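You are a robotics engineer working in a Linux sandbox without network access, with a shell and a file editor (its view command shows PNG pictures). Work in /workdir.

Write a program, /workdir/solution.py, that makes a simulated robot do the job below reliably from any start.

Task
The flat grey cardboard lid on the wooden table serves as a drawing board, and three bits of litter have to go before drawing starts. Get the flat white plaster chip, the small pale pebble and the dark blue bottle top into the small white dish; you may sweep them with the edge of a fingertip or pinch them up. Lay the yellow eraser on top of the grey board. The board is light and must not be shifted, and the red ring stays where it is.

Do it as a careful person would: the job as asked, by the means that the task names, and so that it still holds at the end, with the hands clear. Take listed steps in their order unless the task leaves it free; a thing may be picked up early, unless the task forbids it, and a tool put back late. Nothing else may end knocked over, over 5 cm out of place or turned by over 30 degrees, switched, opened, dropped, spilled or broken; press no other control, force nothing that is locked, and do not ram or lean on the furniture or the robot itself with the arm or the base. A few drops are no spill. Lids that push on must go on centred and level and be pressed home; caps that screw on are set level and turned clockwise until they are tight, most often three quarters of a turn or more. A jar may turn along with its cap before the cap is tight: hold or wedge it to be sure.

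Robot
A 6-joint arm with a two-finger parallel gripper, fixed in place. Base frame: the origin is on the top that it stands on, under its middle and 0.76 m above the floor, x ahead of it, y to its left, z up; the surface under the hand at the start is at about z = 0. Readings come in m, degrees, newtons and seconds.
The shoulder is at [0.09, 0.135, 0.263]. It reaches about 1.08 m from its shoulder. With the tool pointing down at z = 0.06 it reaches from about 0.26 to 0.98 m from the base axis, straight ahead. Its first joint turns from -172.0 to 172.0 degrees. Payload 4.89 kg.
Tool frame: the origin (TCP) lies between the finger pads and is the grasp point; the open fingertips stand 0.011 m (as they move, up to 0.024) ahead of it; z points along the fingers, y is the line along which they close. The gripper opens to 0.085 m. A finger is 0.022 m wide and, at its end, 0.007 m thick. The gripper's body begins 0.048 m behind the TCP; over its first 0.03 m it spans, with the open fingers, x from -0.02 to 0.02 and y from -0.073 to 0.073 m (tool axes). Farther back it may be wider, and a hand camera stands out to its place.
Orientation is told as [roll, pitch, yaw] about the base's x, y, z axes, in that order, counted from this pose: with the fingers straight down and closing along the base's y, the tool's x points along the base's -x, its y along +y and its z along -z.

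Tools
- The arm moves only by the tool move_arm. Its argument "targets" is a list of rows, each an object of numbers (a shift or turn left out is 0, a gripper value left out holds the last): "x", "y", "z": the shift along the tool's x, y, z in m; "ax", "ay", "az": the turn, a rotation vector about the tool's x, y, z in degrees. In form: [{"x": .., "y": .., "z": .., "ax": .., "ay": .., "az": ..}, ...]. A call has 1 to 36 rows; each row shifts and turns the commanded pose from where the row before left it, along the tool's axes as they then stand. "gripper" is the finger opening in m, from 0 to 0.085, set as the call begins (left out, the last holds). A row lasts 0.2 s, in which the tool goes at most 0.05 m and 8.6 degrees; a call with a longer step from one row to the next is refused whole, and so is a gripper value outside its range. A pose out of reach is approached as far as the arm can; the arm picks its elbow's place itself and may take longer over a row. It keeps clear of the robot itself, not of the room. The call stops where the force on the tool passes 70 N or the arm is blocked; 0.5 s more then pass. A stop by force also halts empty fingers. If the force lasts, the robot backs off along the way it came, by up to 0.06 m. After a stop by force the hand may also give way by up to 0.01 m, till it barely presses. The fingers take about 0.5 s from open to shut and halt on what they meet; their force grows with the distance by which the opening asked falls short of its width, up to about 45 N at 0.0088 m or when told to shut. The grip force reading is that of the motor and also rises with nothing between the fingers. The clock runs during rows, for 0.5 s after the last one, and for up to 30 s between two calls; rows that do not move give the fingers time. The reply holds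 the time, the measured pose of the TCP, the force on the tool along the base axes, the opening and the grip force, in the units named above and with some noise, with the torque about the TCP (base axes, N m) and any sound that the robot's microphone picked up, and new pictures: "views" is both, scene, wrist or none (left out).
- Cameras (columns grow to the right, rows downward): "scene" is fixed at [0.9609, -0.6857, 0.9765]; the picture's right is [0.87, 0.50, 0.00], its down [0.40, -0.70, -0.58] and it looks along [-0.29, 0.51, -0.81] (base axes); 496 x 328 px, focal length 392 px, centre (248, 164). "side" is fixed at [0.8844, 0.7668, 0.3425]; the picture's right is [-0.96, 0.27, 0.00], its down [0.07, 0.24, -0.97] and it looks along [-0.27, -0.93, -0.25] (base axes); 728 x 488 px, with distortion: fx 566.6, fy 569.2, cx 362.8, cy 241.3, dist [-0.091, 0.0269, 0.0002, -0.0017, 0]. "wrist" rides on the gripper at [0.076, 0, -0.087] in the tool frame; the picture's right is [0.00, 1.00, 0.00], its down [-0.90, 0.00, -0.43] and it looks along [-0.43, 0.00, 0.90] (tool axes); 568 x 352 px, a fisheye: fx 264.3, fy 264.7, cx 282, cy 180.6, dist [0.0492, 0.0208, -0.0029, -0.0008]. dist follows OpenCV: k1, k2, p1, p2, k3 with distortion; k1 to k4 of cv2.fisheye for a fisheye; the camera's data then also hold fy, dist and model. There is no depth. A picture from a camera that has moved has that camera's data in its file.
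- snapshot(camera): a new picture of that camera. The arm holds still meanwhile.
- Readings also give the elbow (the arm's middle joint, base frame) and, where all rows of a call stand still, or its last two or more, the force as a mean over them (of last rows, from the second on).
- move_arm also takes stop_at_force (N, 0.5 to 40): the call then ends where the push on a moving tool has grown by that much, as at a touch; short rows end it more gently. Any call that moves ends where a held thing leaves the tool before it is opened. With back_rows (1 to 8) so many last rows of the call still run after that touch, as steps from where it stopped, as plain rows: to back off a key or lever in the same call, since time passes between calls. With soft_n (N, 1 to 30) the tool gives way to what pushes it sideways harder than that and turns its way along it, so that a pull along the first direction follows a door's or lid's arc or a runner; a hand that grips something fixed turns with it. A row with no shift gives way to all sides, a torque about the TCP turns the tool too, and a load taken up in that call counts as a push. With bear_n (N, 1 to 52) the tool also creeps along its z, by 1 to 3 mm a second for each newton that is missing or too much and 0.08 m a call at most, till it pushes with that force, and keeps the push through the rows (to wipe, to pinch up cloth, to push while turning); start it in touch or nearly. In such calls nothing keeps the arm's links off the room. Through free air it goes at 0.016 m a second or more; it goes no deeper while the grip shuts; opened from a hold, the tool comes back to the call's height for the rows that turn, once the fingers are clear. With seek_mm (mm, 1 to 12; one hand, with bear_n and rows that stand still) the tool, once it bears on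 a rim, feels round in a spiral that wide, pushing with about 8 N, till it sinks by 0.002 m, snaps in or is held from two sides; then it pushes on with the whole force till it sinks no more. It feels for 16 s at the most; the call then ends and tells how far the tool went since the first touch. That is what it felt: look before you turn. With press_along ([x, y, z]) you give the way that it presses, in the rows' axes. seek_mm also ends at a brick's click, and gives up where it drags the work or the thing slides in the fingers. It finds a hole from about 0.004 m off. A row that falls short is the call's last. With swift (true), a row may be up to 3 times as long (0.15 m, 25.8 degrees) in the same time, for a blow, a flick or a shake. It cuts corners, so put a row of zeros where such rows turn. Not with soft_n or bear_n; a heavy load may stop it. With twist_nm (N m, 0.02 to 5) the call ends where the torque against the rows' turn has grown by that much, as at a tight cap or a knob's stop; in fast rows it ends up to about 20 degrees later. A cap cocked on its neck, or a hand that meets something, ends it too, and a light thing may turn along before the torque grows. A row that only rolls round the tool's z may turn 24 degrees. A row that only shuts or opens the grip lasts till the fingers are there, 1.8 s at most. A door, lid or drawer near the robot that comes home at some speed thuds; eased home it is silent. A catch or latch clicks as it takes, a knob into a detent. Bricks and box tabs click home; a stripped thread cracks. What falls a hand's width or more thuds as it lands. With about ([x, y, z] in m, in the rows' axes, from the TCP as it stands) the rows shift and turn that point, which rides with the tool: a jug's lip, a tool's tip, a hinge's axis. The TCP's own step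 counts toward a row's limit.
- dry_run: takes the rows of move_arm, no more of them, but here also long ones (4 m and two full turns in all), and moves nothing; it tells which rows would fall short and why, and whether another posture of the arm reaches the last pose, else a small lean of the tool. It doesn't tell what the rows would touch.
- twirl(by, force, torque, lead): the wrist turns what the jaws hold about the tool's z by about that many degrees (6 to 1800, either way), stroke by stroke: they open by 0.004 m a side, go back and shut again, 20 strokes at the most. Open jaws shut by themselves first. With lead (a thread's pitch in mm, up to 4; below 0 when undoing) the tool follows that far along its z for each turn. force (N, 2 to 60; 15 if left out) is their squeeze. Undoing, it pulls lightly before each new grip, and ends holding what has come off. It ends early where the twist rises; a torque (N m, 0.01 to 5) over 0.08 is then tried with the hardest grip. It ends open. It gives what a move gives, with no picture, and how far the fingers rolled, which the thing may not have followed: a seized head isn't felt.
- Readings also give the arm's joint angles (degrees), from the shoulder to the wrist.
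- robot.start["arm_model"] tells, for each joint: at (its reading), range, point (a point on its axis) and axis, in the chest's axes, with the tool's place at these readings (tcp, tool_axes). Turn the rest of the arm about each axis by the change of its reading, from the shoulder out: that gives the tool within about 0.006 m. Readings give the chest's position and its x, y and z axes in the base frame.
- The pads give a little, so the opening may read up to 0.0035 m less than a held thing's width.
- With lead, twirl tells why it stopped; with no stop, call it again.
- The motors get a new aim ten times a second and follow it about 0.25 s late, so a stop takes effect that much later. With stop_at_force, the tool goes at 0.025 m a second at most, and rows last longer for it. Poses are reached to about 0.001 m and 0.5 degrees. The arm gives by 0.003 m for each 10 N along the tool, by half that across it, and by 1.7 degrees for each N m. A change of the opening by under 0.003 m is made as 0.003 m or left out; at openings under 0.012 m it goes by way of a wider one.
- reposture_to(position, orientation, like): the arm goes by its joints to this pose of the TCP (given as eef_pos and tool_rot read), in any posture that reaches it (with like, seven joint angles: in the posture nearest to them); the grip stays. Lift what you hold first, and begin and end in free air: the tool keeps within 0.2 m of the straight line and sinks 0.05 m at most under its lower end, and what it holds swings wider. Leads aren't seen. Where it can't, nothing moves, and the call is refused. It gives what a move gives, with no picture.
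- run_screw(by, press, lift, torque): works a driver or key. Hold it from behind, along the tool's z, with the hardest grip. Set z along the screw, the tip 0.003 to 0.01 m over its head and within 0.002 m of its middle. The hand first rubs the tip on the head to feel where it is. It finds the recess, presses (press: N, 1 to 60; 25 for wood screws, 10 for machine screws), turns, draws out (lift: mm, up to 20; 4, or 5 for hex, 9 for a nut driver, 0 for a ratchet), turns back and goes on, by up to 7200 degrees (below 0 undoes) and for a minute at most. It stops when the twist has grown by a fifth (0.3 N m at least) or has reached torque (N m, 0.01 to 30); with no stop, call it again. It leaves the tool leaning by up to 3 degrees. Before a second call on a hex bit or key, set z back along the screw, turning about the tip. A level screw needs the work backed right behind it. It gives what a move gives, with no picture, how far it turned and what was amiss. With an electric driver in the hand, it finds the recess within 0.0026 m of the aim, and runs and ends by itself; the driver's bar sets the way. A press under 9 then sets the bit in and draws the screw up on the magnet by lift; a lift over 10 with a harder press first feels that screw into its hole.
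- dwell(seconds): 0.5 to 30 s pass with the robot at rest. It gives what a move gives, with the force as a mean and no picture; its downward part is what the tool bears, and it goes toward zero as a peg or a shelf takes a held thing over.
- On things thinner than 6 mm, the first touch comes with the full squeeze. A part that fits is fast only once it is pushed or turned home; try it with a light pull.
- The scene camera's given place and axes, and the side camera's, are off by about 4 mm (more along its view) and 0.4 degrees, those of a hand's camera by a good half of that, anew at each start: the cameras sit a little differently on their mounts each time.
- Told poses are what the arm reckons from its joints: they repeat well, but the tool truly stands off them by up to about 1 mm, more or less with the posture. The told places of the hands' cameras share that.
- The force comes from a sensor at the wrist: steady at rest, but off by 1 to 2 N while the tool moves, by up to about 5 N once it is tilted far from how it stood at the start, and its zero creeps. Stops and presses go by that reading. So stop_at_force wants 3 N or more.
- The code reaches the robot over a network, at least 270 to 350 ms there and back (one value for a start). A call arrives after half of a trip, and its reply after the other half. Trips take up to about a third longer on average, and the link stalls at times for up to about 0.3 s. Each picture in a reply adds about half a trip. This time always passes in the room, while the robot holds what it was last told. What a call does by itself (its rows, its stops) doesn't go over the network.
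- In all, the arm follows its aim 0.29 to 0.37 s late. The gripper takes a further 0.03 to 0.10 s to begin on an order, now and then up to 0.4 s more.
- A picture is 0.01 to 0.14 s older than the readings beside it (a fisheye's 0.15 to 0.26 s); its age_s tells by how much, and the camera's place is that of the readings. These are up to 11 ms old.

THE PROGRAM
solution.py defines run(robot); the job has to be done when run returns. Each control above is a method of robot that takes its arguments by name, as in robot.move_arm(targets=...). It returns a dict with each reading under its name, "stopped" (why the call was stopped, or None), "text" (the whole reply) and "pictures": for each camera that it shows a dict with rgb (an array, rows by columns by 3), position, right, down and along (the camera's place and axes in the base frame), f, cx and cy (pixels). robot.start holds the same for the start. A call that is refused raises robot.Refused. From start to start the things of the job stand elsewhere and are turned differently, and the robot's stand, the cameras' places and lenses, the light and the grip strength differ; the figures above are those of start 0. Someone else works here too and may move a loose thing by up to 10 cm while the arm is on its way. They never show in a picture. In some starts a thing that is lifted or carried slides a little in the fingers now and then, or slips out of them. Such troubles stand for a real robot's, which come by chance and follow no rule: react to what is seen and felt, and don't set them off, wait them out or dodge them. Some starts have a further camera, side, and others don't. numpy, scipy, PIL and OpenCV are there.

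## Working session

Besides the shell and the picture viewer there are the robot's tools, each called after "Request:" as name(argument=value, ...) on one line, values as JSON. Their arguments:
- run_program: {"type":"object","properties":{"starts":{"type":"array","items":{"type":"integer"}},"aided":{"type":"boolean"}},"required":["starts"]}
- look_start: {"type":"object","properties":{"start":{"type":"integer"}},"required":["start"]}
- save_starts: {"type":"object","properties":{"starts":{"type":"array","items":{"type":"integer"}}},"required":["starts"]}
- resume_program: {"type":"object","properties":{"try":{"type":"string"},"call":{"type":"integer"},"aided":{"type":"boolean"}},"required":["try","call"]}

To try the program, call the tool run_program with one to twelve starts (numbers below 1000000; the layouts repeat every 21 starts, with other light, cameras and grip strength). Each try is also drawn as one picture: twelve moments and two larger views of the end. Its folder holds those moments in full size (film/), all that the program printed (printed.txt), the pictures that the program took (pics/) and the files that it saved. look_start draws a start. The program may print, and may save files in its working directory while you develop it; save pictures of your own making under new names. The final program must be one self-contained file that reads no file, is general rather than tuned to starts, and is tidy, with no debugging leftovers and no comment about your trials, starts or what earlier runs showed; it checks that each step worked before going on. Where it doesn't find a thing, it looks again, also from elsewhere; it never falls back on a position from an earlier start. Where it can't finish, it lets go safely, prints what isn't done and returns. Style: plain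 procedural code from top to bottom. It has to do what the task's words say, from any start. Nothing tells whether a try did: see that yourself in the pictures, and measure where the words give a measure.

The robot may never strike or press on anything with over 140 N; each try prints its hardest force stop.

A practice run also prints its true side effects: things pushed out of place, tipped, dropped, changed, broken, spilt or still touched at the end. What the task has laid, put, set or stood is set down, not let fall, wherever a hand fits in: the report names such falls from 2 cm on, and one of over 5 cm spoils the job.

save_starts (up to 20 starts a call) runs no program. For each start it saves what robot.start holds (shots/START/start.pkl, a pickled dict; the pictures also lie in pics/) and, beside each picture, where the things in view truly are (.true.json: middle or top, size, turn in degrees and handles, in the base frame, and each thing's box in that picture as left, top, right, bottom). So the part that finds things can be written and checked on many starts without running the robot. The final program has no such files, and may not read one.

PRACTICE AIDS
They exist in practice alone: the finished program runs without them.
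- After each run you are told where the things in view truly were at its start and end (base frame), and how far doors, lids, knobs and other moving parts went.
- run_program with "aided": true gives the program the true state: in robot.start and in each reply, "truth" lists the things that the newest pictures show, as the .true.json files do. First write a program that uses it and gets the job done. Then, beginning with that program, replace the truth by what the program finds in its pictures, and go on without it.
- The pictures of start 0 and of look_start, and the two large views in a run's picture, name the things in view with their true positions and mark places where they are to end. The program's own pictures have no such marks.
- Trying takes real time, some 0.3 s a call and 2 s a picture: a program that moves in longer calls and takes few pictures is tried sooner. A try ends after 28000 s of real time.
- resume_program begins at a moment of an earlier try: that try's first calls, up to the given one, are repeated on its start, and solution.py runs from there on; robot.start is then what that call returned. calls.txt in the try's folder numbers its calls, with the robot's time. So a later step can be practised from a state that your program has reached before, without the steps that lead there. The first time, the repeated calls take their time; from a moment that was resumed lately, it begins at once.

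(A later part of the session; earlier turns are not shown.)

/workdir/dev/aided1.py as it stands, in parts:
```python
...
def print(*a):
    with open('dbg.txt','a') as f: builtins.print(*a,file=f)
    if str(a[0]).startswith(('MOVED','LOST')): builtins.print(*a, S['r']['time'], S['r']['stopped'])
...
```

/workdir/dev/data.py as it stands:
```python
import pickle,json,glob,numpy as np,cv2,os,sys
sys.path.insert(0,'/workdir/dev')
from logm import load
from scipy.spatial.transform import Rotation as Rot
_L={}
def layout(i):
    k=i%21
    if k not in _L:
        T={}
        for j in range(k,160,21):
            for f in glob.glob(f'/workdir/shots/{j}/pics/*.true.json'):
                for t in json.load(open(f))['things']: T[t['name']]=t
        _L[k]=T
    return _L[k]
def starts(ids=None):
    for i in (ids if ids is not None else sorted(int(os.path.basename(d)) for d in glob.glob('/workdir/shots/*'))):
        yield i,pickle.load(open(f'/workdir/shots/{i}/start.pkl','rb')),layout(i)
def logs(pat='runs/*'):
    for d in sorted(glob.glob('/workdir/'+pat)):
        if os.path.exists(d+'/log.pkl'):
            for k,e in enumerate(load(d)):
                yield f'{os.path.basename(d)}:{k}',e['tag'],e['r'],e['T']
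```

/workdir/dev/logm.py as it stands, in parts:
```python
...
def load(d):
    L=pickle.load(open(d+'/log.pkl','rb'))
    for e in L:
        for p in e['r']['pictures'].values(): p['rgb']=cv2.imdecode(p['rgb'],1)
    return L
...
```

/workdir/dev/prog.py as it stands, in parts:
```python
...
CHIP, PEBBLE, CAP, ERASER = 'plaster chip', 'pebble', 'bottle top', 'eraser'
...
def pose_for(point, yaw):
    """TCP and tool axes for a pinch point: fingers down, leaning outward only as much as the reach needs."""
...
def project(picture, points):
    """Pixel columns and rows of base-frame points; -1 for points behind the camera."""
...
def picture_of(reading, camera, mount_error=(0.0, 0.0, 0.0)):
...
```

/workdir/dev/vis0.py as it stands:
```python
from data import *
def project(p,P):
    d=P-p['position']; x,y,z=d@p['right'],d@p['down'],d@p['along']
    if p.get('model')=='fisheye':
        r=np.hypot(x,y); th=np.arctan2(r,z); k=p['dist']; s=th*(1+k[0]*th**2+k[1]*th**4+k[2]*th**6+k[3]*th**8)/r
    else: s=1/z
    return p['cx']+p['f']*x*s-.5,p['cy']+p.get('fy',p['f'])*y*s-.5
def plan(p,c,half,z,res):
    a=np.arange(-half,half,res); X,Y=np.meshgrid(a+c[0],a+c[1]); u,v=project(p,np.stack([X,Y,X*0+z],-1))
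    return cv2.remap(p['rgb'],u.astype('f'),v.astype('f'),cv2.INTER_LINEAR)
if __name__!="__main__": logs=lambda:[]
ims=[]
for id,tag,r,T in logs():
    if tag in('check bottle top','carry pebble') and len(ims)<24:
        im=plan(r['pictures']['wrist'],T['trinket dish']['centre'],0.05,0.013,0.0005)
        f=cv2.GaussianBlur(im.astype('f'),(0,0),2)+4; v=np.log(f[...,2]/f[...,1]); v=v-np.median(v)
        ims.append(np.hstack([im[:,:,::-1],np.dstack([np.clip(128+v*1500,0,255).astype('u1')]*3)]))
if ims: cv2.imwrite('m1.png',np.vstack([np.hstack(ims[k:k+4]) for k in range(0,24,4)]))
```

```bash
cd /workdir && cat dev/t_small2.py dev/t_dish.py dev/logm.py; ls runs/011_start12 runs/011_start12/pics | head -60; cat runs/011_start12/dbg.txt | head -80; cat runs/011_start12/calls.txt | head -30
```

```text
from data import *
from prog import *
np.set_printoptions(precision=3,suppress=True,linewidth=220)
G={};FP={}
def do(grp,id,p,c,h,T,want):
    b=T['shoe box lid']; th=find_small_things(p,c,h,shape(BOARD,b['centre'],b['yaw']),shape(DISH,T['trinket dish']['centre']))
    for n in want:
        t=T[n]; u,v=project(p,np.array(t['centre'],float)); 
        vis=20<u<p['rgb'].shape[1]-20 and 15<v<p['rgb'].shape[0]-15 and p['clear'][int(v)-12:int(v)+12,int(u)-12:int(u)+12].all() and np.abs(np.array(t['centre'][:2])-c[:2]).max()<h-.03
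        m=[x for x in th if distance(x['centre'],t['centre'])<0.028 and x['kind']==n]
        if vis and (n==ERASER or distance(t['centre'],T['trinket dish']['centre'])>0.055):
            x=max(m,key=lambda x:x['score']) if m else None
            G.setdefault((grp,n),[]).append((id,x and [1000*distance(x['centre'],t['centre']),abs(wrap(x['angle']-t['yaw']-90)),x['length']*1000,x['width']*1000,x['score']]))
    for x in th:
        if x['score']>0.2 and distance(x['centre'],T[x['kind']]['centre'])>0.028 and .24<np.hypot(*x['centre'])<1.04: FP.setdefault((grp,x['kind']),[]).append((round(float(x['score']),2),id,x['centre'].round(2).tolist()))
ALL=[CHIP,PEBBLE,CAP,ERASER]
def report():
    for k in sorted(G):
        a=np.array([x for _,x in G[k] if x]); miss=[i for i,x in G[k] if not x or x[4]<0.2]
        if len(a): q=np.percentile(a,[0,5,50,95,100],axis=0); print(k,len(a),'miss',len(miss),miss[:4],'err',q[2:,0].round(1),'ang',q[2:,1].round(),'L',q[::2,2].round(),'W',q[::2,3].round(),'sc',q[:3,4].round(2))
    for k,v in FP.items(): print('FP',k,len(v),sum(x[0]>.5 for x in v),sorted(v,key=lambda x:-x[0])[:2])
    pickle.dump((G,FP),open('fp.pkl','wb'))
if __name__=='__main__':
    for i,s,T in starts():
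        do('scene',i,picture_of(s,'scene'),np.array((0.4,-0.2)),0.75,T,ALL)
        do('wrist',i,picture_of(s,'wrist'),np.array(s['eef_pos']),0.35,T,ALL)
    for id,tag,r,T in logs('runs/01[01]*'):
        if 'wrist' not in r['pictures']: continue
        p=picture_of(r,'wrist'); c=np.array(r['eef_pos'])
        if tag=='board': do('board',id,p,c,0.25,T,ALL)
        if tag=='check eraser': do('laid',id,p,c,0.2,T,[ERASER])
        if tag.startswith('look'):
            n=tag[5:-5]
            if T[n]['centre'][2]<.04: do('look',id,p,c,0.16,T,[n])
    report()
from data import *
from prog import *
import sys
np.set_printoptions(precision=3,suppress=True,linewidth=220)
R={}
for id,tag,r,T in logs(sys.argv[1] if len(sys.argv)>1 else 'runs/*'):
    if 'wrist' not in r['pictures'] or distance(r['eef_pos'],T['trinket dish']['centre'])>0.05 or r['eef_pos'][2]>0.2 or tag.startswith(('over','lifted','look')): continue
    p=picture_of(r,'wrist'); d=find_dishes(p,np.array(r['eef_pos']),0.16)
    if not d: print('no dish',id,tag); continue
    c=dish_contents(p,d[0])
    for n in LITTER:
        t=T[n]; inside=distance(t['centre'],T['trinket dish']['centre'])<0.05 and t['centre'][2]<0.03
        x=c.get(n); R.setdefault((n,inside,r['grip_width']<0.05),[]).append((x.get('score',1) if x else 0, distance(x['centre'],t['centre']) if x and inside else 0, abs(wrap(x['angle']-t['yaw']-90)) if x and inside else 0,id))
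for k in sorted(R):
    a=np.array([x[:3] for x in R[k]]); print(k,len(a),'score',np.percentile(a[:,0],[0,10,50,90,100]),'err',np.percentile(a[:,1],[50,100]),'ang',np.percentile(a[:,2],[50,100]).round(),[x[3] for x in sorted(R[k],reverse=not k[1])[:2]])
import sys,pickle,numpy as np,cv2,glob,re
def load(d):
    L=pickle.load(open(d+'/log.pkl','rb'))
    for e in L:
        for p in e['r']['pictures'].values(): p['rgb']=cv2.imdecode(p['rgb'],1)
    return L
if __name__=='__main__':
    pat=sys.argv[1]; ims=[]
    for d in sys.argv[3:]:
        for k,e in enumerate(load(d)):
            if re.search(pat,e['tag']) and 'wrist' in e['r']['pictures']:
                im=e['r']['pictures']['wrist']['rgb'][:,:,::-1].copy(); cv2.putText(im,d[-8:]+f' {k} '+e['tag'],(5,20),0,0.6,(0,255,0),2); ims.append(im)
    n=3
    while len(ims)%n: ims.append(np.zeros_like(ims[0]))
    cv2.imwrite(sys.argv[2],np.vstack([np.hstack(ims[k:k+n]) for k in range(0,len(ims),n)]))
runs/011_start12:
calls.txt
dbg.txt
film
film.png
log.pkl
pics
printed.txt
solution.py

runs/011_start12/pics:
000_scene.json
000_scene.png
000_side.json
000_side.png
000_wrist.json
000_wrist.png
001_scene.json
001_scene.png
001_wrist.json
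001_wrist.png
002_wrist.json
002_wrist.png
004_wrist.json
004_wrist.png
006_wrist.json
006_wrist.png
012_wrist.json
012_wrist.png
013_wrist.json
013_wrist.png
015_scene.json
015_scene.png
017_wrist.json
017_wrist.png
018_wrist.json
018_wrist.png
025_wrist.json
025_wrist.png
026_wrist.json
026_wrist.png
028_wrist.json
028_wrist.png
034_wrist.json
034_wrist.png
035_wrist.json
035_wrist.png
037_wrist.json
037_wrist.png
043_wrist.json
043_wrist.png
044_wrist.json
044_wrist.png
046_wrist.json
046_wrist.png
052_wrist.json
052_wrist.png
053_wrist.json
053_wrist.png
055_scene.json
go board [ 0.527 -0.475  0.22 ] -45.5 {'views': 'both'} err [-0.1 -0.1 -0.2] [ 0.   0.  -0.1] F [0.2, 0.1, 0.4] w 0.0853 0.0  t 2.5
go dish [ 0.652 -0.109  0.13 ] -10.4 {'views': 'wrist'} err [-0.6  1.1 -0.1] [-0.1  0.2  0.1] F [-0.5, 0.4, 0.3] w 0.0853 0.1  t 5.8
go  [ 0.6513 -0.1079  0.12  ] -10.3 {} err [ 0.3 -0.3  0.5] [-0.  -0.2  0.1] F [0.2, 0.3, 0.4] w 0.0853 0.0  t 7.1
go look plaster chip 0.11 [ 0.442 -0.491  0.138] -115.0 {'gripper': 0.085, 'views': 'wrist'} err [-1.   0.1 -0.9] [ 0.2  0.2 -0.1] F [0.0, 0.1, -0.4] w 0.0853 0.0  t 11.1
go look plaster chip 0.04 [ 0.442 -0.491  0.068] -115.0 {'gripper': 0.085, 'views': 'wrist'} err [-0.2  0.3 -0.1] [-0.1 -0.2  0. ] F [0.0, -0.5, 0.7] w 0.0853 0.1  t 12.7
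go  [ 0.442 -0.491  0.046] -115.0 {'gripper': 0.040999999999999995} err [0.  0.2 0.4] [-0.1 -0.2  0. ] F [-0.3, -0.3, 0.4] w 0.041 0.0  t 14.4
go  [ 0.442 -0.491  0.023] -115.0 {'stop_at_force': 3} err [0.2 0.  2.9] [ 0.1  0.3 -0. ] F [-0.3, 0.0, 1.5] w 0.041 0.1 stopped in row 23: the force on the tool changed by as much as was asked; the commanded pose now lies on the row's line, as far along as the tool got t 19.8
touch 0.027691300269979843
go  [ 0.442  -0.491   0.0289] -115.0 {} err [ 0.2 -0.2  0.2] [-0.1 -0.2  0. ] F [-0.1, -0.3, 0.2] w 0.041 0.1  t 21.0
grip 0.013999999999999999 -> [0.4422, -0.4912, 0.0536] F [-0.4, -0.3, 0.1] w 0.0187 22.4 None t 22.4
go lifted plaster chip [ 0.442 -0.491  0.047] -115.0 {'views': 'wrist'} err [ 0.4 -0.1  0.2] [-0.   0.2 -0. ] F [0.1, -0.2, -0.1] w 0.0187 22.7  t 24.0
go carry plaster chip [ 0.6815 -0.1144  0.047 ] -10.4 {'views': 'wrist'} err [-0.5 -1.8  0.9] [ 0.1 -0.1 -0.4] F [-0.1, -0.8, 0.1] w 0.014 0.1 stopped in row 18: the held thing left the tool; the commanded pose is now the measured one t 28.8
LOST
go  [ 0.681  -0.1162  0.12  ] -10.6 {} err [-0.2  0.3 -0.3] [ 0.2 -0.2 -0.2] F [0.2, -0.4, -0.5] w 0.014 0.0  t 30.8
go look plaster chip 0.11 [ 0.65  -0.125  0.118] 32.0 {'gripper': 0.085, 'views': 'wrist'} err [ 0.7 -0.2  0.3] [-0.1  0.   0.3] F [0.4, 0.0, -0.3] w 0.085 0.0  t 33.2
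go look plaster chip 0.04 [ 0.65  -0.125  0.05 ] 32.0 {'gripper': 0.085, 'views': 'wrist'} err [-0.2  0.3  0.6] [-0.1  0.2 -0.2] F [0.2, -0.3, 0.4] w 0.085 0.1  t 34.8
go  [ 0.65  -0.125  0.026] 32.0 {'gripper': 0.040999999999999995} err [-0.3 -0.2  0.3] [-0.1  0.2 -0.2] F [-0.1, -0.3, 0.7] w 0.0407 0.1  t 36.5
go  [ 0.65  -0.125  0.003] 32.0 {'stop_at_force': 3} err [ 0.2 -0.1  9.8] [ 0.1 -0.   0.1] F [0.1, 0.4, 2.1] w 0.0407 0.0 stopped in row 17: the force on the tool changed by as much as was asked; the commanded pose now lies on the row's line, as far along as the tool got t 40.7
touch 0.01455074376071069
go  [ 0.65   -0.125   0.0158] 32.0 {} err [-0.7 -0.6 -0.2] [0.2 0.  0.1] F [-0.2, 0.3, 0.3] w 0.0407 0.0  t 41.9
grip 0.013999999999999999 -> [0.6492, -0.1251, 0.0396] F [-0.1, 0.0, 0.1] w 0.014 0.1 None t 43.3
go lifted plaster chip [ 0.65  -0.125  0.047] 32.0 {'views': 'wrist'} err [-0.6  0.6 -0.7] [-0.3 -0.2  0.1] F [-0.4, 0.0, -0.5] w 0.014 0.1  t 45.1
LOST at lift
go look plaster chip 0.11 [ 0.65  -0.127  0.118] 32.0 {'gripper': 0.085, 'views': 'wrist'} err [ 0.3  0.2 -0.3] [-0.   0.2  0.1] F [-0.2, 0.1, -0.1] w 0.0853 0.0  t 46.6
go look plaster chip 0.04 [ 0.65  -0.127  0.05 ] 32.0 {'gripper': 0.085, 'views': 'wrist'} err [0.9 0.2 0.4] [ 0.2 -0.2 -0.3] F [0.0, -0.4, 0.8] w 0.0853 0.1  t 48.2
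go  [ 0.65  -0.127  0.026] 32.0 {'gripper': 0.040999999999999995} err [-0.5 -0.4  0.2] [-0.2  0.1  0.2] F [-0.2, -0.1, 0.5] w 0.041 0.1  t 50.0
go  [ 0.65  -0.127  0.003] 32.0 {'stop_at_force': 3} err [-0.1 -0.4  9.5] [-0.3  0.1  0.2] F [0.1, 0.5, 1.6] w 0.041 0.0 stopped in row 17: the force on the tool changed by as much as was asked; the commanded pose now lies on the row's line, as far along as the tool got t 54.2
touch 0.014291437400681294
go  [ 0.65   -0.127   0.0155] 32.0 {} err [-0.3  0.2 -0.3] [ 0.2 -0.1 -0.3] F [0.0, 0.6, 0.4] w 0.041 0.0  t 55.4
grip 0.013999999999999999 -> [0.6497, -0.1268, 0.0394] F [-0.2, -0.1, -0.1] w 0.014 0.2 None t 56.8
go lifted plaster chip [ 0.65  -0.127  0.047] 32.0 {'views': 'wrist'} err [-0.1  0.1 -0.1] [ 0.2 -0.1  0.1] F [-0.4, 0.0, -0.8] w 0.014 0.0  t 58.7
LOST at lift
go look plaster chip 0.11 [ 0.65  -0.129  0.118] 33.0 {'gripper': 0.085, 'views': 'wrist'} err [-0.1 -0.2 -0.1] [ 0.   0.  -0.2] F [-0.1, -0.1, -0.3] w 0.0853 0.1  t 61.0
go look plaster chip 0.04 [ 0.65  -0.129  0.05 ] 33.0 {'gripper': 0.085, 'views': 'wrist'} err [-0.1  0.   0.2] [0.  0.  0.2] F [-0.2, 0.0, 1.1] w 0.0853 0.0  t 62.6
go  [ 0.65  -0.129  0.026] 33.0 {'gripper': 0.040999999999999995} err [ 0.4 -0.2  0. ] [0.  0.  0.2] F [0.1, -0.1, 0.3] w 0.041 0.0  t 64.3
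go  [ 0.65  -0.129  0.003] 33.0 {'stop_at_force': 3} err [ 0.5 -0.1  9.6] [-0.1  0.1 -0.3] F [-0.2, 0.5, 2.1] w 0.041 0.0 stopped in row 17: the force on the tool changed by as much as was asked; the commanded pose now lies on the row's line, as far along as the tool got t 68.5
touch 0.014391026005235123
go  [ 0.65   -0.129   0.0156] 33.0 {} err [-0.6 -0.4 -0.2] [0.  0.  0.2] F [0.0, 0.3, 0.5] w 0.0407 0.1  t 69.7
grip 0.013999999999999999 -> [0.6495, -0.1291, 0.0394] F [0.1, 0.1, 0.2] w 0.014 0.0 None t 71.1
go lifted plaster chip [ 0.65  -0.129  0.047] 33.0 {'views': 'wrist'} err [-0.3  0.7 -0.3] [0.  0.  0.2] F [-0.2, 0.2, -0.1] w 0.014 0.1  t 72.9
LOST at lift
go look plaster chip 0.11 [ 0.649 -0.131  0.118] 33.0 {'gripper': 0.085, 'views': 'wrist'} err [-0.2 -0.1 -0.1] [-0.  -0.1 -0.3] F [-0.3, 0.3, -0.7] w 0.0853 0.1  t 74.5
go look plaster chip 0.04 [ 0.649 -0.131  0.05 ] 33.0 {'gripper': 0.085, 'views': 'wrist'} err [ 0.8 -0.5  0.1] [ 0.   0.  -0.3] F [0.4, -0.1, 0.5] w 0.0853 0.1  t 76.0
go  [ 0.649 -0.131  0.026] 33.0 {'gripper': 0.040999999999999995} err [-0.8  0.3  0.5] [-0.1 -0.1  0.1] F [0.1, -0.2, 0.5] w 0.041 0.0  t 77.7
go  [ 0.649 -0.131  0.003] 33.0 {'stop_at_force': 3} err [0.1 0.4 9.5] [-0.1 -0.1  0.1] F [0.1, 0.7, 2.0] w 0.041 0.0 stopped in row 17: the force on the tool changed by as much as was asked; the commanded pose now lies on the row's line, as far along as the tool got t 82.0
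touch 0.014291026005235116
go  [ 0.649  -0.131   0.0155] 33.0 {} err [ 0.   0.3 -0.1] [0.1 0.3 0.1] F [-0.1, -0.1, 0.0] w 0.041 0.0  t 83.2
grip 0.013999999999999999 -> [0.6491, -0.1307, 0.0397] F [0.1, 0.1, 0.1] w 0.014 0.2 None t 84.6
go lifted plaster chip [ 0.649 -0.131  0.047] 33.0 {'views': 'wrist'} err [-0.5  0.4 -0.3] [-0.1 -0.1  0.1] F [0.2, -0.2, -0.7] w 0.014 0.1  t 86.4
LOST at lift
go carry plaster chip [ 0.6794 -0.1228  0.047 ] -11.2 {'views': 'wrist'} err [ 0.7 -0.3 -0.4] [ 0.1 -0.1 -0.2] F [-0.3, 0.1, 0.0] w 0.014 0.1  t 88.9
LOST
go  [ 0.6801 -0.1231  0.12  ] -11.2 {} err [-0.2 -0.1  0.1] [ 0.1 -0.1 -0.1] F [0.2, -0.2, -0.6] w 0.014 0.1  t 90.9
go look plaster chip 0.11 [ 0.649 -0.133  0.118] 34.0 {'gripper': 0.085, 'views': 'wrist'} err [-0.7 -0.7 -0.1] [-0.1  0.   0.3] F [0.4, 0.0, 0.3] w 0.0853 0.1  t 93.3
go look plaster chip 0.04 [ 0.649 -0.133  0.05 ] 34.0 {'gripper': 0.085, 'views': 'wrist'} err [0.4 0.2 0.1] [-0.1  0.   0.3] F [0.1, -0.4, 0.8] w 0.0853 0.0  t 94.9
go  [ 0.649 -0.133  0.026] 34.0 {'gripper': 0.040999999999999995} err [0.1 0.7 0.4] [ 0.1 -0.  -0.2] F [0.0, -0.2, 0.4] w 0.0407 0.1  t 96.6
go  [ 0.649 -0.133  0.003] 34.0 {'stop_at_force': 3} err [0.5 0.4 9.4] [ 0.1 -0.  -0.2] F [-0.2, 0.4, 2.1] w 0.0407 0.1 stopped in row 17: the force on the tool changed by as much as was asked; the commanded pose now lies on the row's line, as far along as the tool got t 100.9
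touch 0.014150743760710686
go  [ 0.649  -0.133   0.0154] 34.0 {} err [-0.7  0.3 -0.5] [ 0.1 -0.  -0.2] F [0.4, 0.2, 0.3] w 0.0407 0.0  t 102.1
grip 0.013999999999999999 -> [0.6484, -0.1325, 0.0394] F [0.4, 0.1, 0.4] w 0.014 0.0 None t 103.5
go lifted plaster chip [ 0.649 -0.133  0.047] 34.0 {'views': 'wrist'} err [ 0.1  0.  -0.7] [-0.1  0.2  0.1] F [0.2, 0.2, -0.1] w 0.014 0.0  t 105.5
LOST at lift
go look plaster chip 0.11 [ 0.649 -0.137  0.118] 35.0 {'gripper': 0.085, 'views': 'wrist'} err [-0.1  0.   0.6] [-0.1  0.   0. ] F [0.1, 0.1, -0.4] w 0.0853 0.0  t 107.1
go look plaster chip 0.04 [ 0.649 -0.137  0.05 ] 35.0 {'gripper': 0.085, 'views': 'wrist'} err [-0.3  0.2  0.2] [-0.1  0.1  0. ] F [-0.2, 0.1, 0.7] w 0.0853 0.0  t 108.6
go  [ 0.649 -0.137  0.026] 35.0 {'gripper': 0.040999999999999995} err [ 0.7 -0.3  0.2] [ 0.3 -0.3  0. ] F [0.3, 0.3, 0.2] w 0.041 0.1  t 110.4
go  [ 0.649 -0.137  0.003] 35.0 {'stop_at_force': 3} err [0.9 0.  9.6] [-0.1  0.   0. ] F [0.2, 0.5, 1.5] w 0.041 0.0 stopped in row 17: the force on the tool changed by as much as was asked; the commanded pose now lies on the row's line, as far along as the tool got t 114.6
touch 0.01439106028835432
go  [ 0.649  -0.137   0.0156] 35.0 {} err [-0.9 -0.2  0. ] [-0.1 -0.1  0. ] F [0.5, 0.0, 0.5] w 0.041 0.1  t 115.8
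grip 0.013999999999999999 -> [0.6484, -0.137, 0.0397] F [0.5, 0.0, 0.1] w 0.014 0.0 None t 117.1
go lifted plaster chip [ 0.649 -0.137  0.047] 35.0 {'views': 'wrist'} err [ 0.4  0.5 -0.6] [-0.1  0.1  0. ] F [0.3, 0.4, -0.2] w 0.0144 0.1  t 118.9
LOST at lift
go look plaster chip 0.11 [ 0.649 -0.139  0.118] 34.0 {'gripper': 0.085, 'views': 'wrist'} err [ 0.5 -0.1  0.3] [0.1 0.2 0.2] F [-0.4, -0.1, -0.1] w 0.0853 0.1  t 120.5
go look plaster chip 0.04 [ 0.649 -0.139  0.05 ] 34.0 {'gripper': 0.085, 'views': 'wrist'} err [-0.3  0.2 -0.3] [-0.1 -0.1  0.1] F [0.1, -0.2, 0.7] w 0.0853 0.1  t 122.0
go  [ 0.649 -0.139  0.026] 34.0 {'gripper': 0.040999999999999995} err [ 0.6 -0.2  0.2] [-0.1 -0.2 -0.4] F [-0.2, -0.5, 0.3] w 0.041 0.0  t 123.8
go  [ 0.649 -0.139  0.003] 34.0 {'stop_at_force': 3} err [ 0.6 -0.2  9.9] [0.1 0.3 0.2] F [0.1, 0.5, 1.8] w 0.041 0.0 stopped in row 17: the force on the tool changed by as much as was asked; the commanded pose now lies on the row's line, as far along as the tool got t 128.0
touch 0.014691265986390697
go  [ 0.649  -0.139   0.0159] 34.0 {} err [-0.2 -0.4 -0.2] [0.1 0.3 0.1] F [0.0, 0.8, 0.0] w 0.041 0.1  t 129.2
grip 0.013999999999999999 -> [0.6488, -0.1394, 0.04] F [0.4, 0.3, -0.3] w 0.014 0.1 None t 131.0
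go lifted plaster chip [ 0.649 -0.139  0.047] 34.0 {'views': 'wrist'} err [-0.4 -0.5 -0.2] [ 0.1 -0.4 -0.2] F [-0.2, -0.1, -0.1] w 0.014 0.1  t 132.8
LOST at lift
1 2.5 s move_arm
2 5.8 s move_arm
3 7.1 s move_arm
4 11.1 s move_arm
5 12.7 s move_arm
6 14.4 s move_arm
7 19.8 s move_arm
8 21.0 s move_arm
9 22.4 s move_arm
10 24.0 s move_arm
11 28.8 s move_arm
12 29.3 s snapshot
13 30.8 s move_arm
14 33.2 s move_arm
15 34.8 s move_arm
16 36.5 s move_arm
17 40.7 s move_arm
18 41.9 s move_arm
19 43.3 s move_arm
20 45.1 s move_arm
21 46.6 s move_arm
22 48.2 s move_arm
23 50.0 s move_arm
24 54.2 s move_arm
25 55.4 s move_arm
26 56.8 s move_arm
27 58.7 s move_arm
28 61.0 s move_arm
29 62.6 s move_arm
30 64.3 s move_arm
```

View /workdir/start0/pics/000_scene.png

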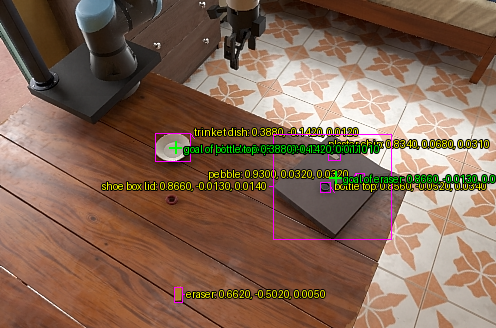

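View /workdir/start0/pics/000_wrist.png

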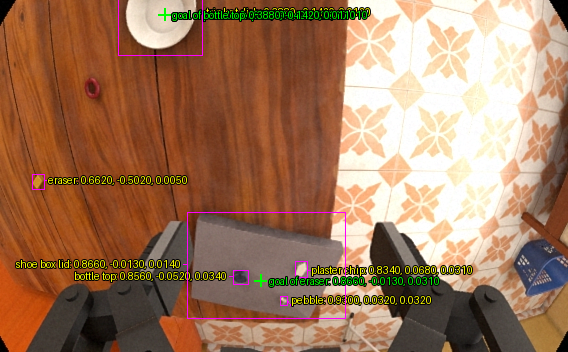

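```bash
cd /workdir/dev && cat > t_geo.py <<'E'
from data import *
from prog import *
np.set_printoptions(precision=3,suppress=True,linewidth=220)
def lean(p,z=0.03):
    return round(float(np.degrees(np.arccos(-pose_for(np.array([p[0],p[1],z]),0)[1][2,2]))),1)
def minr(a,b):
    t=np.linspace(0,1,50)[:,None]; return round(float(np.linalg.norm(np.array(a[:2])*(1-t)+np.array(b[:2])*t,axis=1).min()),2)
for i,s,T in starts(range(21)):
    c={n:np.array(T[n]['centre']) for n in T}
    print(i,'start',np.array(s['eef_pos']),'board',c['shoe box lid'][:2],'dish',c['trinket dish'][:2],'eraser',c['eraser'][:2],'lean',[lean(c[n]) for n in (CHIP,PEBBLE,CAP,ERASER,'trinket dish')],lean(c['shoe box lid'],.22),'minr',min(minr(c[n],c['trinket dish']) for n in (CHIP,PEBBLE,CAP,ERASER)),minr(c[ERASER],c['shoe box lid']))
print(list(T)); print([t for n,t in T.items() if 'ring' in n])
print(s['arm_model']); print(s.keys())
E
python3 t_geo.py
```

```text
0 start [0.544 0.03  0.316] board [ 0.866 -0.013] dish [ 0.388 -0.142] eraser [ 0.662 -0.502] lean [0.0, 0.0, 0.0, 0.0, 0.0] 0.0 minr 0.41 0.8
1 start [ 0.62  -0.105  0.329] board [ 0.476 -0.349] dish [ 0.909 -0.258] eraser [0.509 0.117] lean [0.0, 0.0, 0.0, 0.0, 0.0] 0.0 minr 0.52 0.5
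2 start [ 0.487 -0.344  0.324] board [ 0.479 -0.603] dish [ 0.487 -0.229] eraser [ 0.217 -0.812] lean [0.0, 0.0, 0.0, 0.0, 0.0] 0.0 minr 0.54 0.77
3 start [ 0.414 -0.205  0.336] board [ 0.501 -0.5  ] dish [ 0.64  -0.696] eraser [ 0.64  -0.049] lean [0.0, 0.0, 0.0, 0.0, 0.0] 0.0 minr 0.64 0.63
4 start [ 0.434 -0.141  0.343] board [ 0.39  -0.303] dish [ 0.759 -0.572] eraser [ 0.748 -0.083] lean [0.0, 0.0, 0.0, 0.0, 0.0] 0.0 minr 0.41 0.49
5 start [ 0.381 -0.408  0.25 ] board [ 0.837 -0.129] dish [0.54  0.146] eraser [ 0.513 -0.312] lean [0.0, 0.0, 0.0, 0.0, 0.0] 0.0 minr 0.53 0.6
6 start [ 0.56  -0.206  0.259] board [ 0.35  -0.247] dish [ 0.488 -0.404] eraser [ 0.586 -0.025] lean [0.0, 0.0, 0.0, 0.0, 0.0] 0.0 minr 0.39 0.43
7 start [ 0.621 -0.179  0.238] board [ 0.477 -0.16 ] dish [ 0.432 -0.415] eraser [0.564 0.036] lean [0.0, 0.0, 0.0, 0.0, 0.0] 0.0 minr 0.47 0.5
8 start [ 0.511 -0.356  0.331] board [ 0.376 -0.331] dish [ 0.606 -0.473] eraser [ 0.598 -0.242] lean [0.0, 0.0, 0.0, 0.0, 0.0] 0.0 minr 0.42 0.5
9 start [ 0.093 -0.431  0.275] board [ 0.457 -0.448] dish [ 0.792 -0.448] eraser [ 0.712 -0.182] lean [0.0, 0.0, 0.0, 0.0, 0.0] 0.0 minr 0.6 0.64
10 start [ 0.437 -0.009  0.309] board [ 0.839 -0.049] dish [0.568 0.244] eraser [ 0.39  -0.286] lean [0.0, 0.0, 0.0, 0.0, 0.0] 0.0 minr 0.46 0.48
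11 start [0.562 0.004 0.243] board [ 0.496 -0.024] dish [0.773 0.008] eraser [0.499 0.339] lean [0.0, 0.0, 0.0, 0.0, 0.0] 0.0 minr 0.42 0.5
12 start [ 0.587 -0.267  0.304] board [ 0.527 -0.475] dish [ 0.652 -0.109] eraser [ 0.287 -0.512] lean [0.0, 0.0, 0.0, 0.0, 0.0] 0.0 minr 0.56 0.59
13 start [ 0.089 -0.466  0.25 ] board [ 0.61  -0.581] dish [ 0.715 -0.194] eraser [ 0.264 -0.572] lean [0.0, 0.0, 0.0, 0.0, 0.0] 0.0 minr 0.61 0.63
14 start [ 0.344 -0.294  0.275] board [ 0.462 -0.477] dish [ 0.267 -0.264] eraser [-0.001 -0.632] lean [0.0, 0.0, 0.0, 0.0, 0.0] 0.0 minr 0.38 0.6
15 start [ 0.322 -0.537  0.303] board [ 0.408 -0.469] dish [ 0.665 -0.369] eraser [0.638 0.021] lean [0.0, 0.0, 0.0, 0.0, 0.0] 0.0 minr 0.61 0.57
16 start [ 0.205 -0.503  0.34 ] board [ 0.278 -0.521] dish [ 0.706 -0.583] eraser [ 0.477 -0.222] lean [0.0, 0.0, 0.0, 0.0, 0.0] 0.0 minr 0.53 0.52
17 start [ 0.534 -0.222  0.298] board [ 0.578 -0.588] dish [ 0.607 -0.051] eraser [ 0.181 -0.542] lean [0.0, 0.0, 0.0, 0.0, 0.0] 0.0 minr 0.49 0.57
18 start [ 0.209 -0.552  0.337] board [ 0.395 -0.308] dish [ 0.613 -0.672] eraser [ 0.522 -0.031] lean [0.0, 0.0, 0.0, 0.0, 0.0] 0.0 minr 0.42 0.49
19 start [ 0.476 -0.336  0.307] board [ 0.33  -0.269] dish [ 0.675 -0.691] eraser [ 0.43  -0.078] lean [0.0, 0.0, 0.0, 0.0, 2.5] 0.0 minr 0.39 0.42
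20 start [ 0.22  -0.598  0.274] board [ 0.468 -0.302] dish [ 0.596 -0.523] eraser [0.647 0.212] lean [0.0, 0.0, 0.0, 0.0, 0.0] 0.0 minr 0.52 0.54
['plaster chip', 'trinket dish', 'pebble', 'bottle top', 'eraser', 'shoe box lid', 'curtain ring']
[{'name': 'curtain ring', 'centre': [0.713, -0.135, 0.005], 'size': [0.043, 0.038, 0.013], 'yaw': -45.0, 'tilt': 0, 'foot_top_z': [-0.002, 0.011], 'box': [344, 177, 359, 188]}]
{'at': [-87.61, 19.39, 0.0, 92.82, 112.21, 89.98, -87.62], 'range': [[-170.0, 170.0], [-95.0, 112.0], [0.0, 0.0], [2.0, 164.0], [-66.0, 273.0], [-170.0, 170.0], [-175.0, 175.0]], 'point': [[0.06, 0.0, 0.0], [0.1979, 0.0057, 0.0], [0.1979, 0.0057, 0.0], [0.0729, -0.1407, 0.4009], [0.088, -0.5033, 0.2528], [0.2149, -0.498, 0.2528], [0.2191, -0.5979, 0.1528]], 'axis': [[0.0, 0.0, 1.0], [0.9991, 0.0416, 0.0], [0.0, 0.0, 0.0], [0.9991, 0.0416, 0.0], [-0.9991, -0.0416, 0.0], [-0.0416, 0.9991, 0.0], [0.0003, 0.0, -1.0]], 'slides': [False, False, False, False, False, False, False], 'tcp': [0.2191, -0.5979, 0.0107], 'tool_axes': [[-1.0, -0.0001, -0.0003], [-0.0001, 1.0, 0.0], [0.0003, 0.0, -1.0]]}
dict_keys(['stopped', 'text', 'time', 'eef_pos', 'tool_rot', 'wrist_force', 'moment', 'grip_width', 'gripper_force', 'joint angles', 'elbow', 'chest position', 'chest axes', 'pictures', 'arm_model'])
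```

```bash
cd /workdir && ls shots/0/pics; cat dev/mont.py; python3 - <<'E'
import cv2,numpy as np,pickle
ims=[]
for i in range(21):
    s=pickle.load(open(f'shots/{i}/start.pkl','rb'))
    im=s['pictures']['scene']['rgb'][:,:,::-1].copy(); im=cv2.resize(im,(372,246)); cv2.putText(im,str(i),(5,20),0,0.7,(0,255,0),2); ims.append(im)
while len(ims)%5: ims.append(np.zeros_like(ims[0]))
cv2.imwrite('dev/m1.png',np.vstack([np.hstack(ims[k:k+5]) for k in range(0,len(ims),5)]))
E
```

```text
000_scene.json
000_scene.png
000_scene.true.json
000_side.json
000_side.png
000_side.true.json
000_wrist.json
000_wrist.png
000_wrist.true.json
import pickle,sys,numpy as np,cv2
cam=sys.argv[1]; ids=[int(a) for a in sys.argv[3:]]
ims=[]
for i in ids:
    s=pickle.load(open(f'shots/{i}/start.pkl','rb'))
    im=s['pictures'][cam]['rgb'][:,:,::-1].copy()
    cv2.putText(im,str(i),(5,20),0,0.7,(0,255,0),2)
    ims.append(im)
n=3
while len(ims)%n: ims.append(np.zeros_like(ims[0]))
cv2.imwrite(sys.argv[2],np.vstack([np.hstack(ims[k:k+n]) for k in range(0,len(ims),n)]))
```

View /workdir/dev/m1.png

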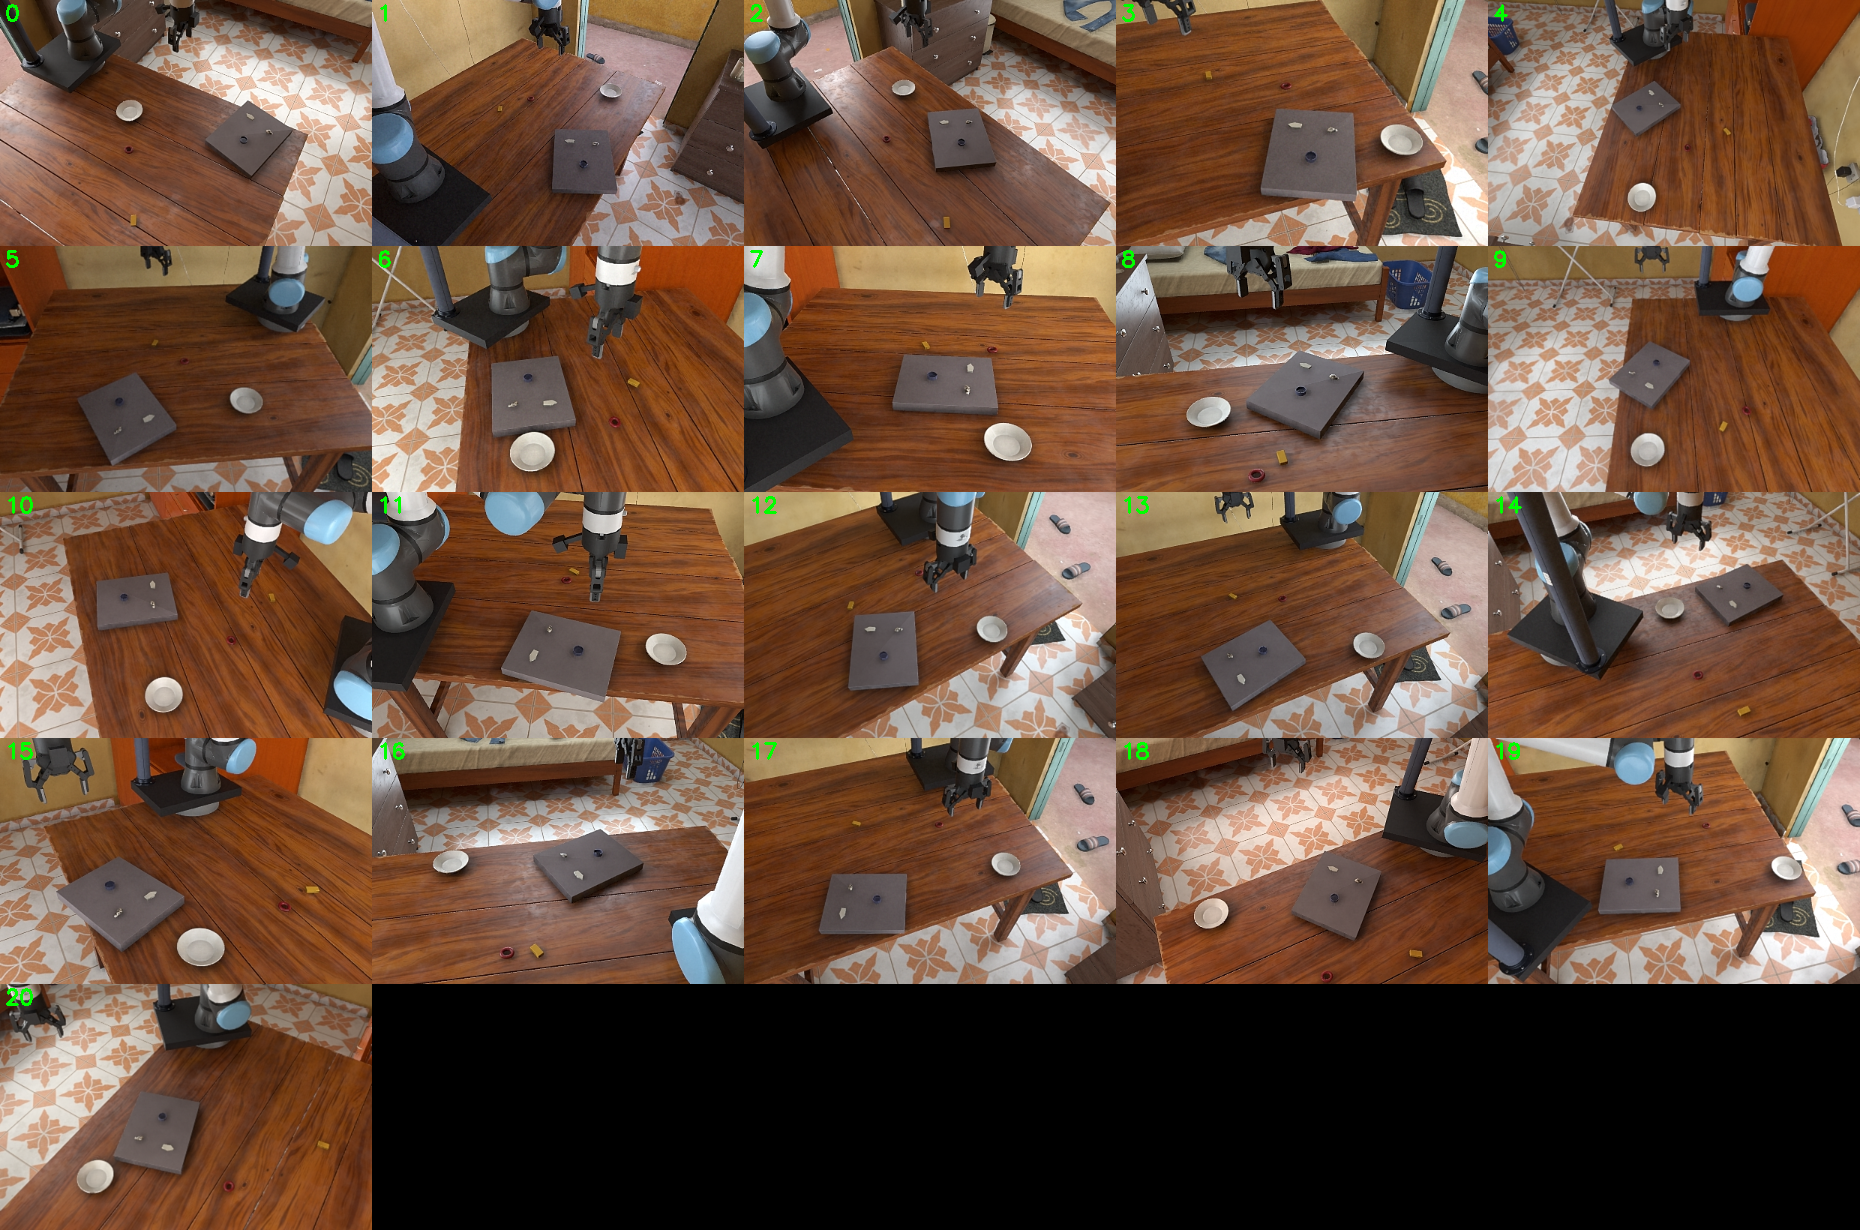

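```bash
cd /workdir/dev && cp prog.py prog_v0.py && python3 - <<'E'
from logm import load
L=load('/workdir/runs/011_start12')
for e in L:
    if e['tag']=='lost': print({k:v for k,v in e['r'].items() if k not in('pictures','truth')}); print({k:v for k,v in e['r']['pictures']['scene'].items() if k!='rgb'}); break
from data import *
from prog import *
m=0
for i,s,T in starts():
    p=s['pictures']['scene']; c=p['position'][:2]-p['along'][:2]*p['position'][2]/p['along'][2]
    d=max(np.abs(np.array(t['centre'][:2])-c).max() for n,t in T.items() if 'cable' not in n); m=max(m,d)
print(m)
E
python3 t_small2.py; python3 t_dish.py 'runs/01*'
```

```text
{'stopped': None, 'text': 'taken', 'taken': ''}
{'position': array([ 0.9912, -0.5572,  0.8486]), 'right': array([0.4971, 0.8677, 0.    ]), 'down': array([ 0.7136, -0.4088, -0.5689]), 'along': array([-0.4936,  0.2828, -0.8224]), 'f': 363.4, 'cx': 248.0, 'cy': 164.0, 'age_s': 0.066}
0.5181262821423498
('board', 'bottle top') 16 miss 0 [] err [2.3 5.1 6.2] ang [53. 80. 83.] L [27. 32. 36.] W [25. 30. 32.] sc [0.7  0.72 0.88]
('board', 'eraser') 2 miss 0 [] err [1.5 1.8 1.8] ang [2. 2. 2.] L [38. 41. 44.] W [23. 25. 26.] sc [0.68 0.69 0.71]
('board', 'pebble') 16 miss 0 [] err [2.2 4.  5. ] ang [12. 17. 24.] L [24. 26. 29.] W [11. 15. 16.] sc [0.6  0.64 0.81]
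('board', 'plaster chip') 16 miss 0 [] err [2.9 4.9 7.2] ang [2. 3. 3.] L [35. 37. 39.] W [18. 19. 21.] sc [0.58 0.81 0.97]
('laid', 'eraser') 16 miss 0 [] err [1.6 4.1 5.3] ang [0. 1. 1.] L [32. 34. 36.] W [16. 17. 18.] sc [0.57 0.64 0.92]
('look', 'bottle top') 32 miss 0 [] err [2.  5.8 7. ] ang [51. 70. 72.] L [29. 33. 36.] W [27. 30. 32.] sc [0.6  0.68 0.81]
('look', 'eraser') 34 miss 0 [] err [2.3 5.  5.9] ang [1. 1. 2.] L [36. 38. 41.] W [19. 20. 22.] sc [0.82 0.86 0.93]
('look', 'pebble') 32 miss 0 [] err [2.5 4.5 6. ] ang [10. 16. 18.] L [24. 27. 33.] W [12. 15. 16.] sc [0.63 0.67 0.9 ]
('look', 'plaster chip') 32 miss 0 [] err [2.5 5.2 5.5] ang [1. 2. 3.] L [36. 38. 40.] W [18. 19. 20.] sc [0.6  0.78 0.97]
('scene', 'bottle top') 159 miss 6 [1, 25, 57, 81] err [ 6.3 14.1 21.9] ang [51. 85. 89.] L [24. 37. 50.] W [19. 29. 35.] sc [0.   0.25 0.61]
('scene', 'eraser') 159 miss 5 [8, 24, 100, 125] err [ 6.7 16.7 23.2] ang [ 4. 16. 47.] L [32. 41. 55.] W [17. 25. 40.] sc [0.   0.27 0.6 ]
('scene', 'pebble') 106 miss 76 [0, 1, 2, 4] err [ 7.1 15.3 25.2] ang [12. 43. 69.] L [14. 24. 35.] W [ 7. 11. 16.] sc [0.   0.07 0.4 ]
('scene', 'plaster chip') 159 miss 2 [21, 104] err [ 6.9 14.5 19.1] ang [ 2.  7. 11.] L [31. 37. 44.] W [15. 20. 24.] sc [0.   0.78 0.93]
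('wrist', 'bottle top') 71 miss 0 [] err [2.4 5.7 9.1] ang [41. 83. 88.] L [28. 34. 41.] W [20. 30. 34.] sc [0.43 0.49 0.78]
('wrist', 'eraser') 60 miss 3 [32, 34, 134] err [3.1 6.  6.9] ang [1. 5. 6.] L [32. 39. 48.] W [17. 22. 30.] sc [0.   0.5  0.79]
('wrist', 'pebble') 70 miss 12 [3, 18, 50, 64] err [ 3.2  8.3 10.8] ang [11. 59. 70.] L [14. 25. 33.] W [ 7. 14. 17.] sc [0.04 0.12 0.68]
('wrist', 'plaster chip') 73 miss 0 [] err [ 2.9  6.2 10. ] ang [2. 4. 5.] L [34. 37. 40.] W [16. 19. 23.] sc [0.6  0.86 0.97]
FP ('scene', 'pebble') 245 108 [(0.97, 89, [0.91, 0.32]), (0.96, 68, [0.82, 0.4])]
FP ('scene', 'plaster chip') 93 49 [(0.84, 141, [0.16, -0.61]), (0.83, 158, [-0.16, 0.32])]
FP ('scene', 'bottle top') 5 1 [(0.68, 1, [0.62, -0.35]), (0.5, 1, [0.47, -0.42])]
FP ('wrist', 'plaster chip') 28 14 [(0.94, 18, [0.06, -0.26]), (0.74, 66, [0.01, -0.34])]
FP ('wrist', 'pebble') 92 41 [(0.97, 20, [0.3, -0.93]), (0.97, 66, [0.24, -0.94])]
FP ('scene', 'eraser') 2 1 [(0.77, 135, [0.74, -0.17]), (0.26, 53, [-0.2, 0.19])]
FP ('board', 'pebble') 9 3 [(0.74, '010_start3:1', [0.45, -0.67]), (0.66, '011_start15:1', [0.63, -0.58])]
FP ('look', 'pebble') 8 4 [(0.58, '011_start11:16', [0.46, -0.13]), (0.58, '011_start8:15', [0.29, -0.45])]
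FP ('look', 'plaster chip') 3 1 [(0.53, '010_start19:15', [0.21, -0.39]), (0.41, '011_start14:16', [0.56, -0.41])]
FP ('laid', 'pebble') 2 2 [(0.65, '011_start15:25', [0.44, -0.57]), (0.62, '011_start6:25', [0.27, -0.44])]
('bottle top', False, False) 47 score [0. 0. 0. 0. 0.] err [0. 0.] ang [0. 0.] ['011_start9:8', '011_start9:2']
('bottle top', False, True) 50 score [0. 0. 0. 0. 0.] err [0. 0.] ang [0. 0.] ['011_start9:6', '011_start9:18']
('bottle top', True, False) 16 score [1. 1. 1. 1. 1.] err [0.002 0.006] ang [44. 86.] ['011_start13:20', '010_start5:20']
('pebble', False, False) 31 score [0.015 0.016 0.023 0.047 0.05 ] err [0. 0.] ang [0. 0.] ['010_start4:8', '011_start10:8']
('pebble', False, True) 34 score [0.012 0.015 0.046 0.057 0.069] err [0. 0.] ang [0. 0.] ['010_start4:12', '011_start9:12']
('pebble', True, False) 32 score [0.083 0.086 0.096 0.111 0.12 ] err [0.003 0.007] ang [10. 34.] ['011_start15:14', '011_start14:14']
('pebble', True, True) 16 score [0.089 0.091 0.1   0.117 0.122] err [0.003 0.007] ang [10. 31.] ['011_start9:18', '011_start15:18']
('plaster chip', False, False) 16 score [0.009 0.009 0.012 0.016 0.019] err [0. 0.] ang [0. 0.] ['011_start9:2', '011_start8:2']
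('plaster chip', False, True) 15 score [0.011 0.011 0.016 0.021 0.023] err [0. 0.] ang [0. 0.] ['011_start10:6', '011_start13:6']
('plaster chip', True, False) 47 score [0.051 0.054 0.06  0.07  0.077] err [0.003 0.005] ang [3. 8.] ['010_start5:8', '010_start19:8']
('plaster chip', True, True) 35 score [0.053 0.056 0.061 0.071 0.08 ] err [0.003 0.01 ] ang [4. 7.] ['010_start5:12', '011_start8:12']
```

```bash
cd /workdir/dev && cat t_fp.py; python3 - <<'E'
from data import *
from prog import *
ims=[]
for i,c in ((135,(0.74,-0.17)),(1,(0.62,-0.35)),(141,(0.16,-0.61)),(89,(0.91,0.32)),(8,None),(24,None),(100,None),(125,None)):
    _,s,T=next(starts([i])); p=picture_of(s,'scene')
    if c is None: c=T[ERASER]['centre'][:2]
    print(i,c,T[ERASER]['centre'])
    u,v=project(p,np.array([*c,0.005])); im=cv2.getRectSubPix(p['rgb'][:,:,::-1].copy(),(90,70),(float(u),float(v)))
    im=cv2.resize(im,None,fx=4,fy=4,interpolation=cv2.INTER_CUBIC); cv2.putText(im,str(i),(5,20),0,0.7,(0,255,0),2); ims.append(im)
cv2.imwrite('m1.png',np.vstack([np.hstack(ims[:4]),np.hstack(ims[4:])]))
E
```

```text
from data import *
from vision import *
from vis0 import plan
ims=[]
for i,s,T in starts(list(range(0,30))+[104,136]):
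    for cam,c,h in(('scene',(0.4,-0.2),0.75),('wrist',s['eef_pos'],0.35)):
        p=picture_of(s,cam)
        for d in find_dishes(p,c,h):
            if distance(d['centre'],T['trinket dish']['centre'])>0.03 and d['score']>0.45:
                im=plan(p,d['centre'],0.09,0.024,0.0015)[:120,:120,::-1].copy(); cv2.circle(im,(60,60),37,(0,255,0)); cv2.putText(im,f"{i}{cam[0]} {d['score']:.2f}",(2,12),0,0.45,(255,0,0),1); ims.append(im); break
ims=ims[:36]
while len(ims)%9: ims.append(ims[0]*0)
cv2.imwrite('m1.png',np.vstack([np.hstack(ims[k:k+9]) for k in range(0,len(ims),9)]))
135 (0.74, -0.17) [0.712, -0.182, 0.005]
1 (0.62, -0.35) [0.509, 0.117, 0.005]
141 (0.16, -0.61) [0.638, 0.021, 0.005]
89 (0.91, 0.32) [0.513, -0.312, 0.005]
8 [0.598, -0.242] [0.598, -0.242, 0.005]
24 [0.64, -0.049] [0.64, -0.049, 0.005]
100 [0.477, -0.222] [0.477, -0.222, 0.005]
125 [0.647, 0.212] [0.647, 0.212, 0.005]
```

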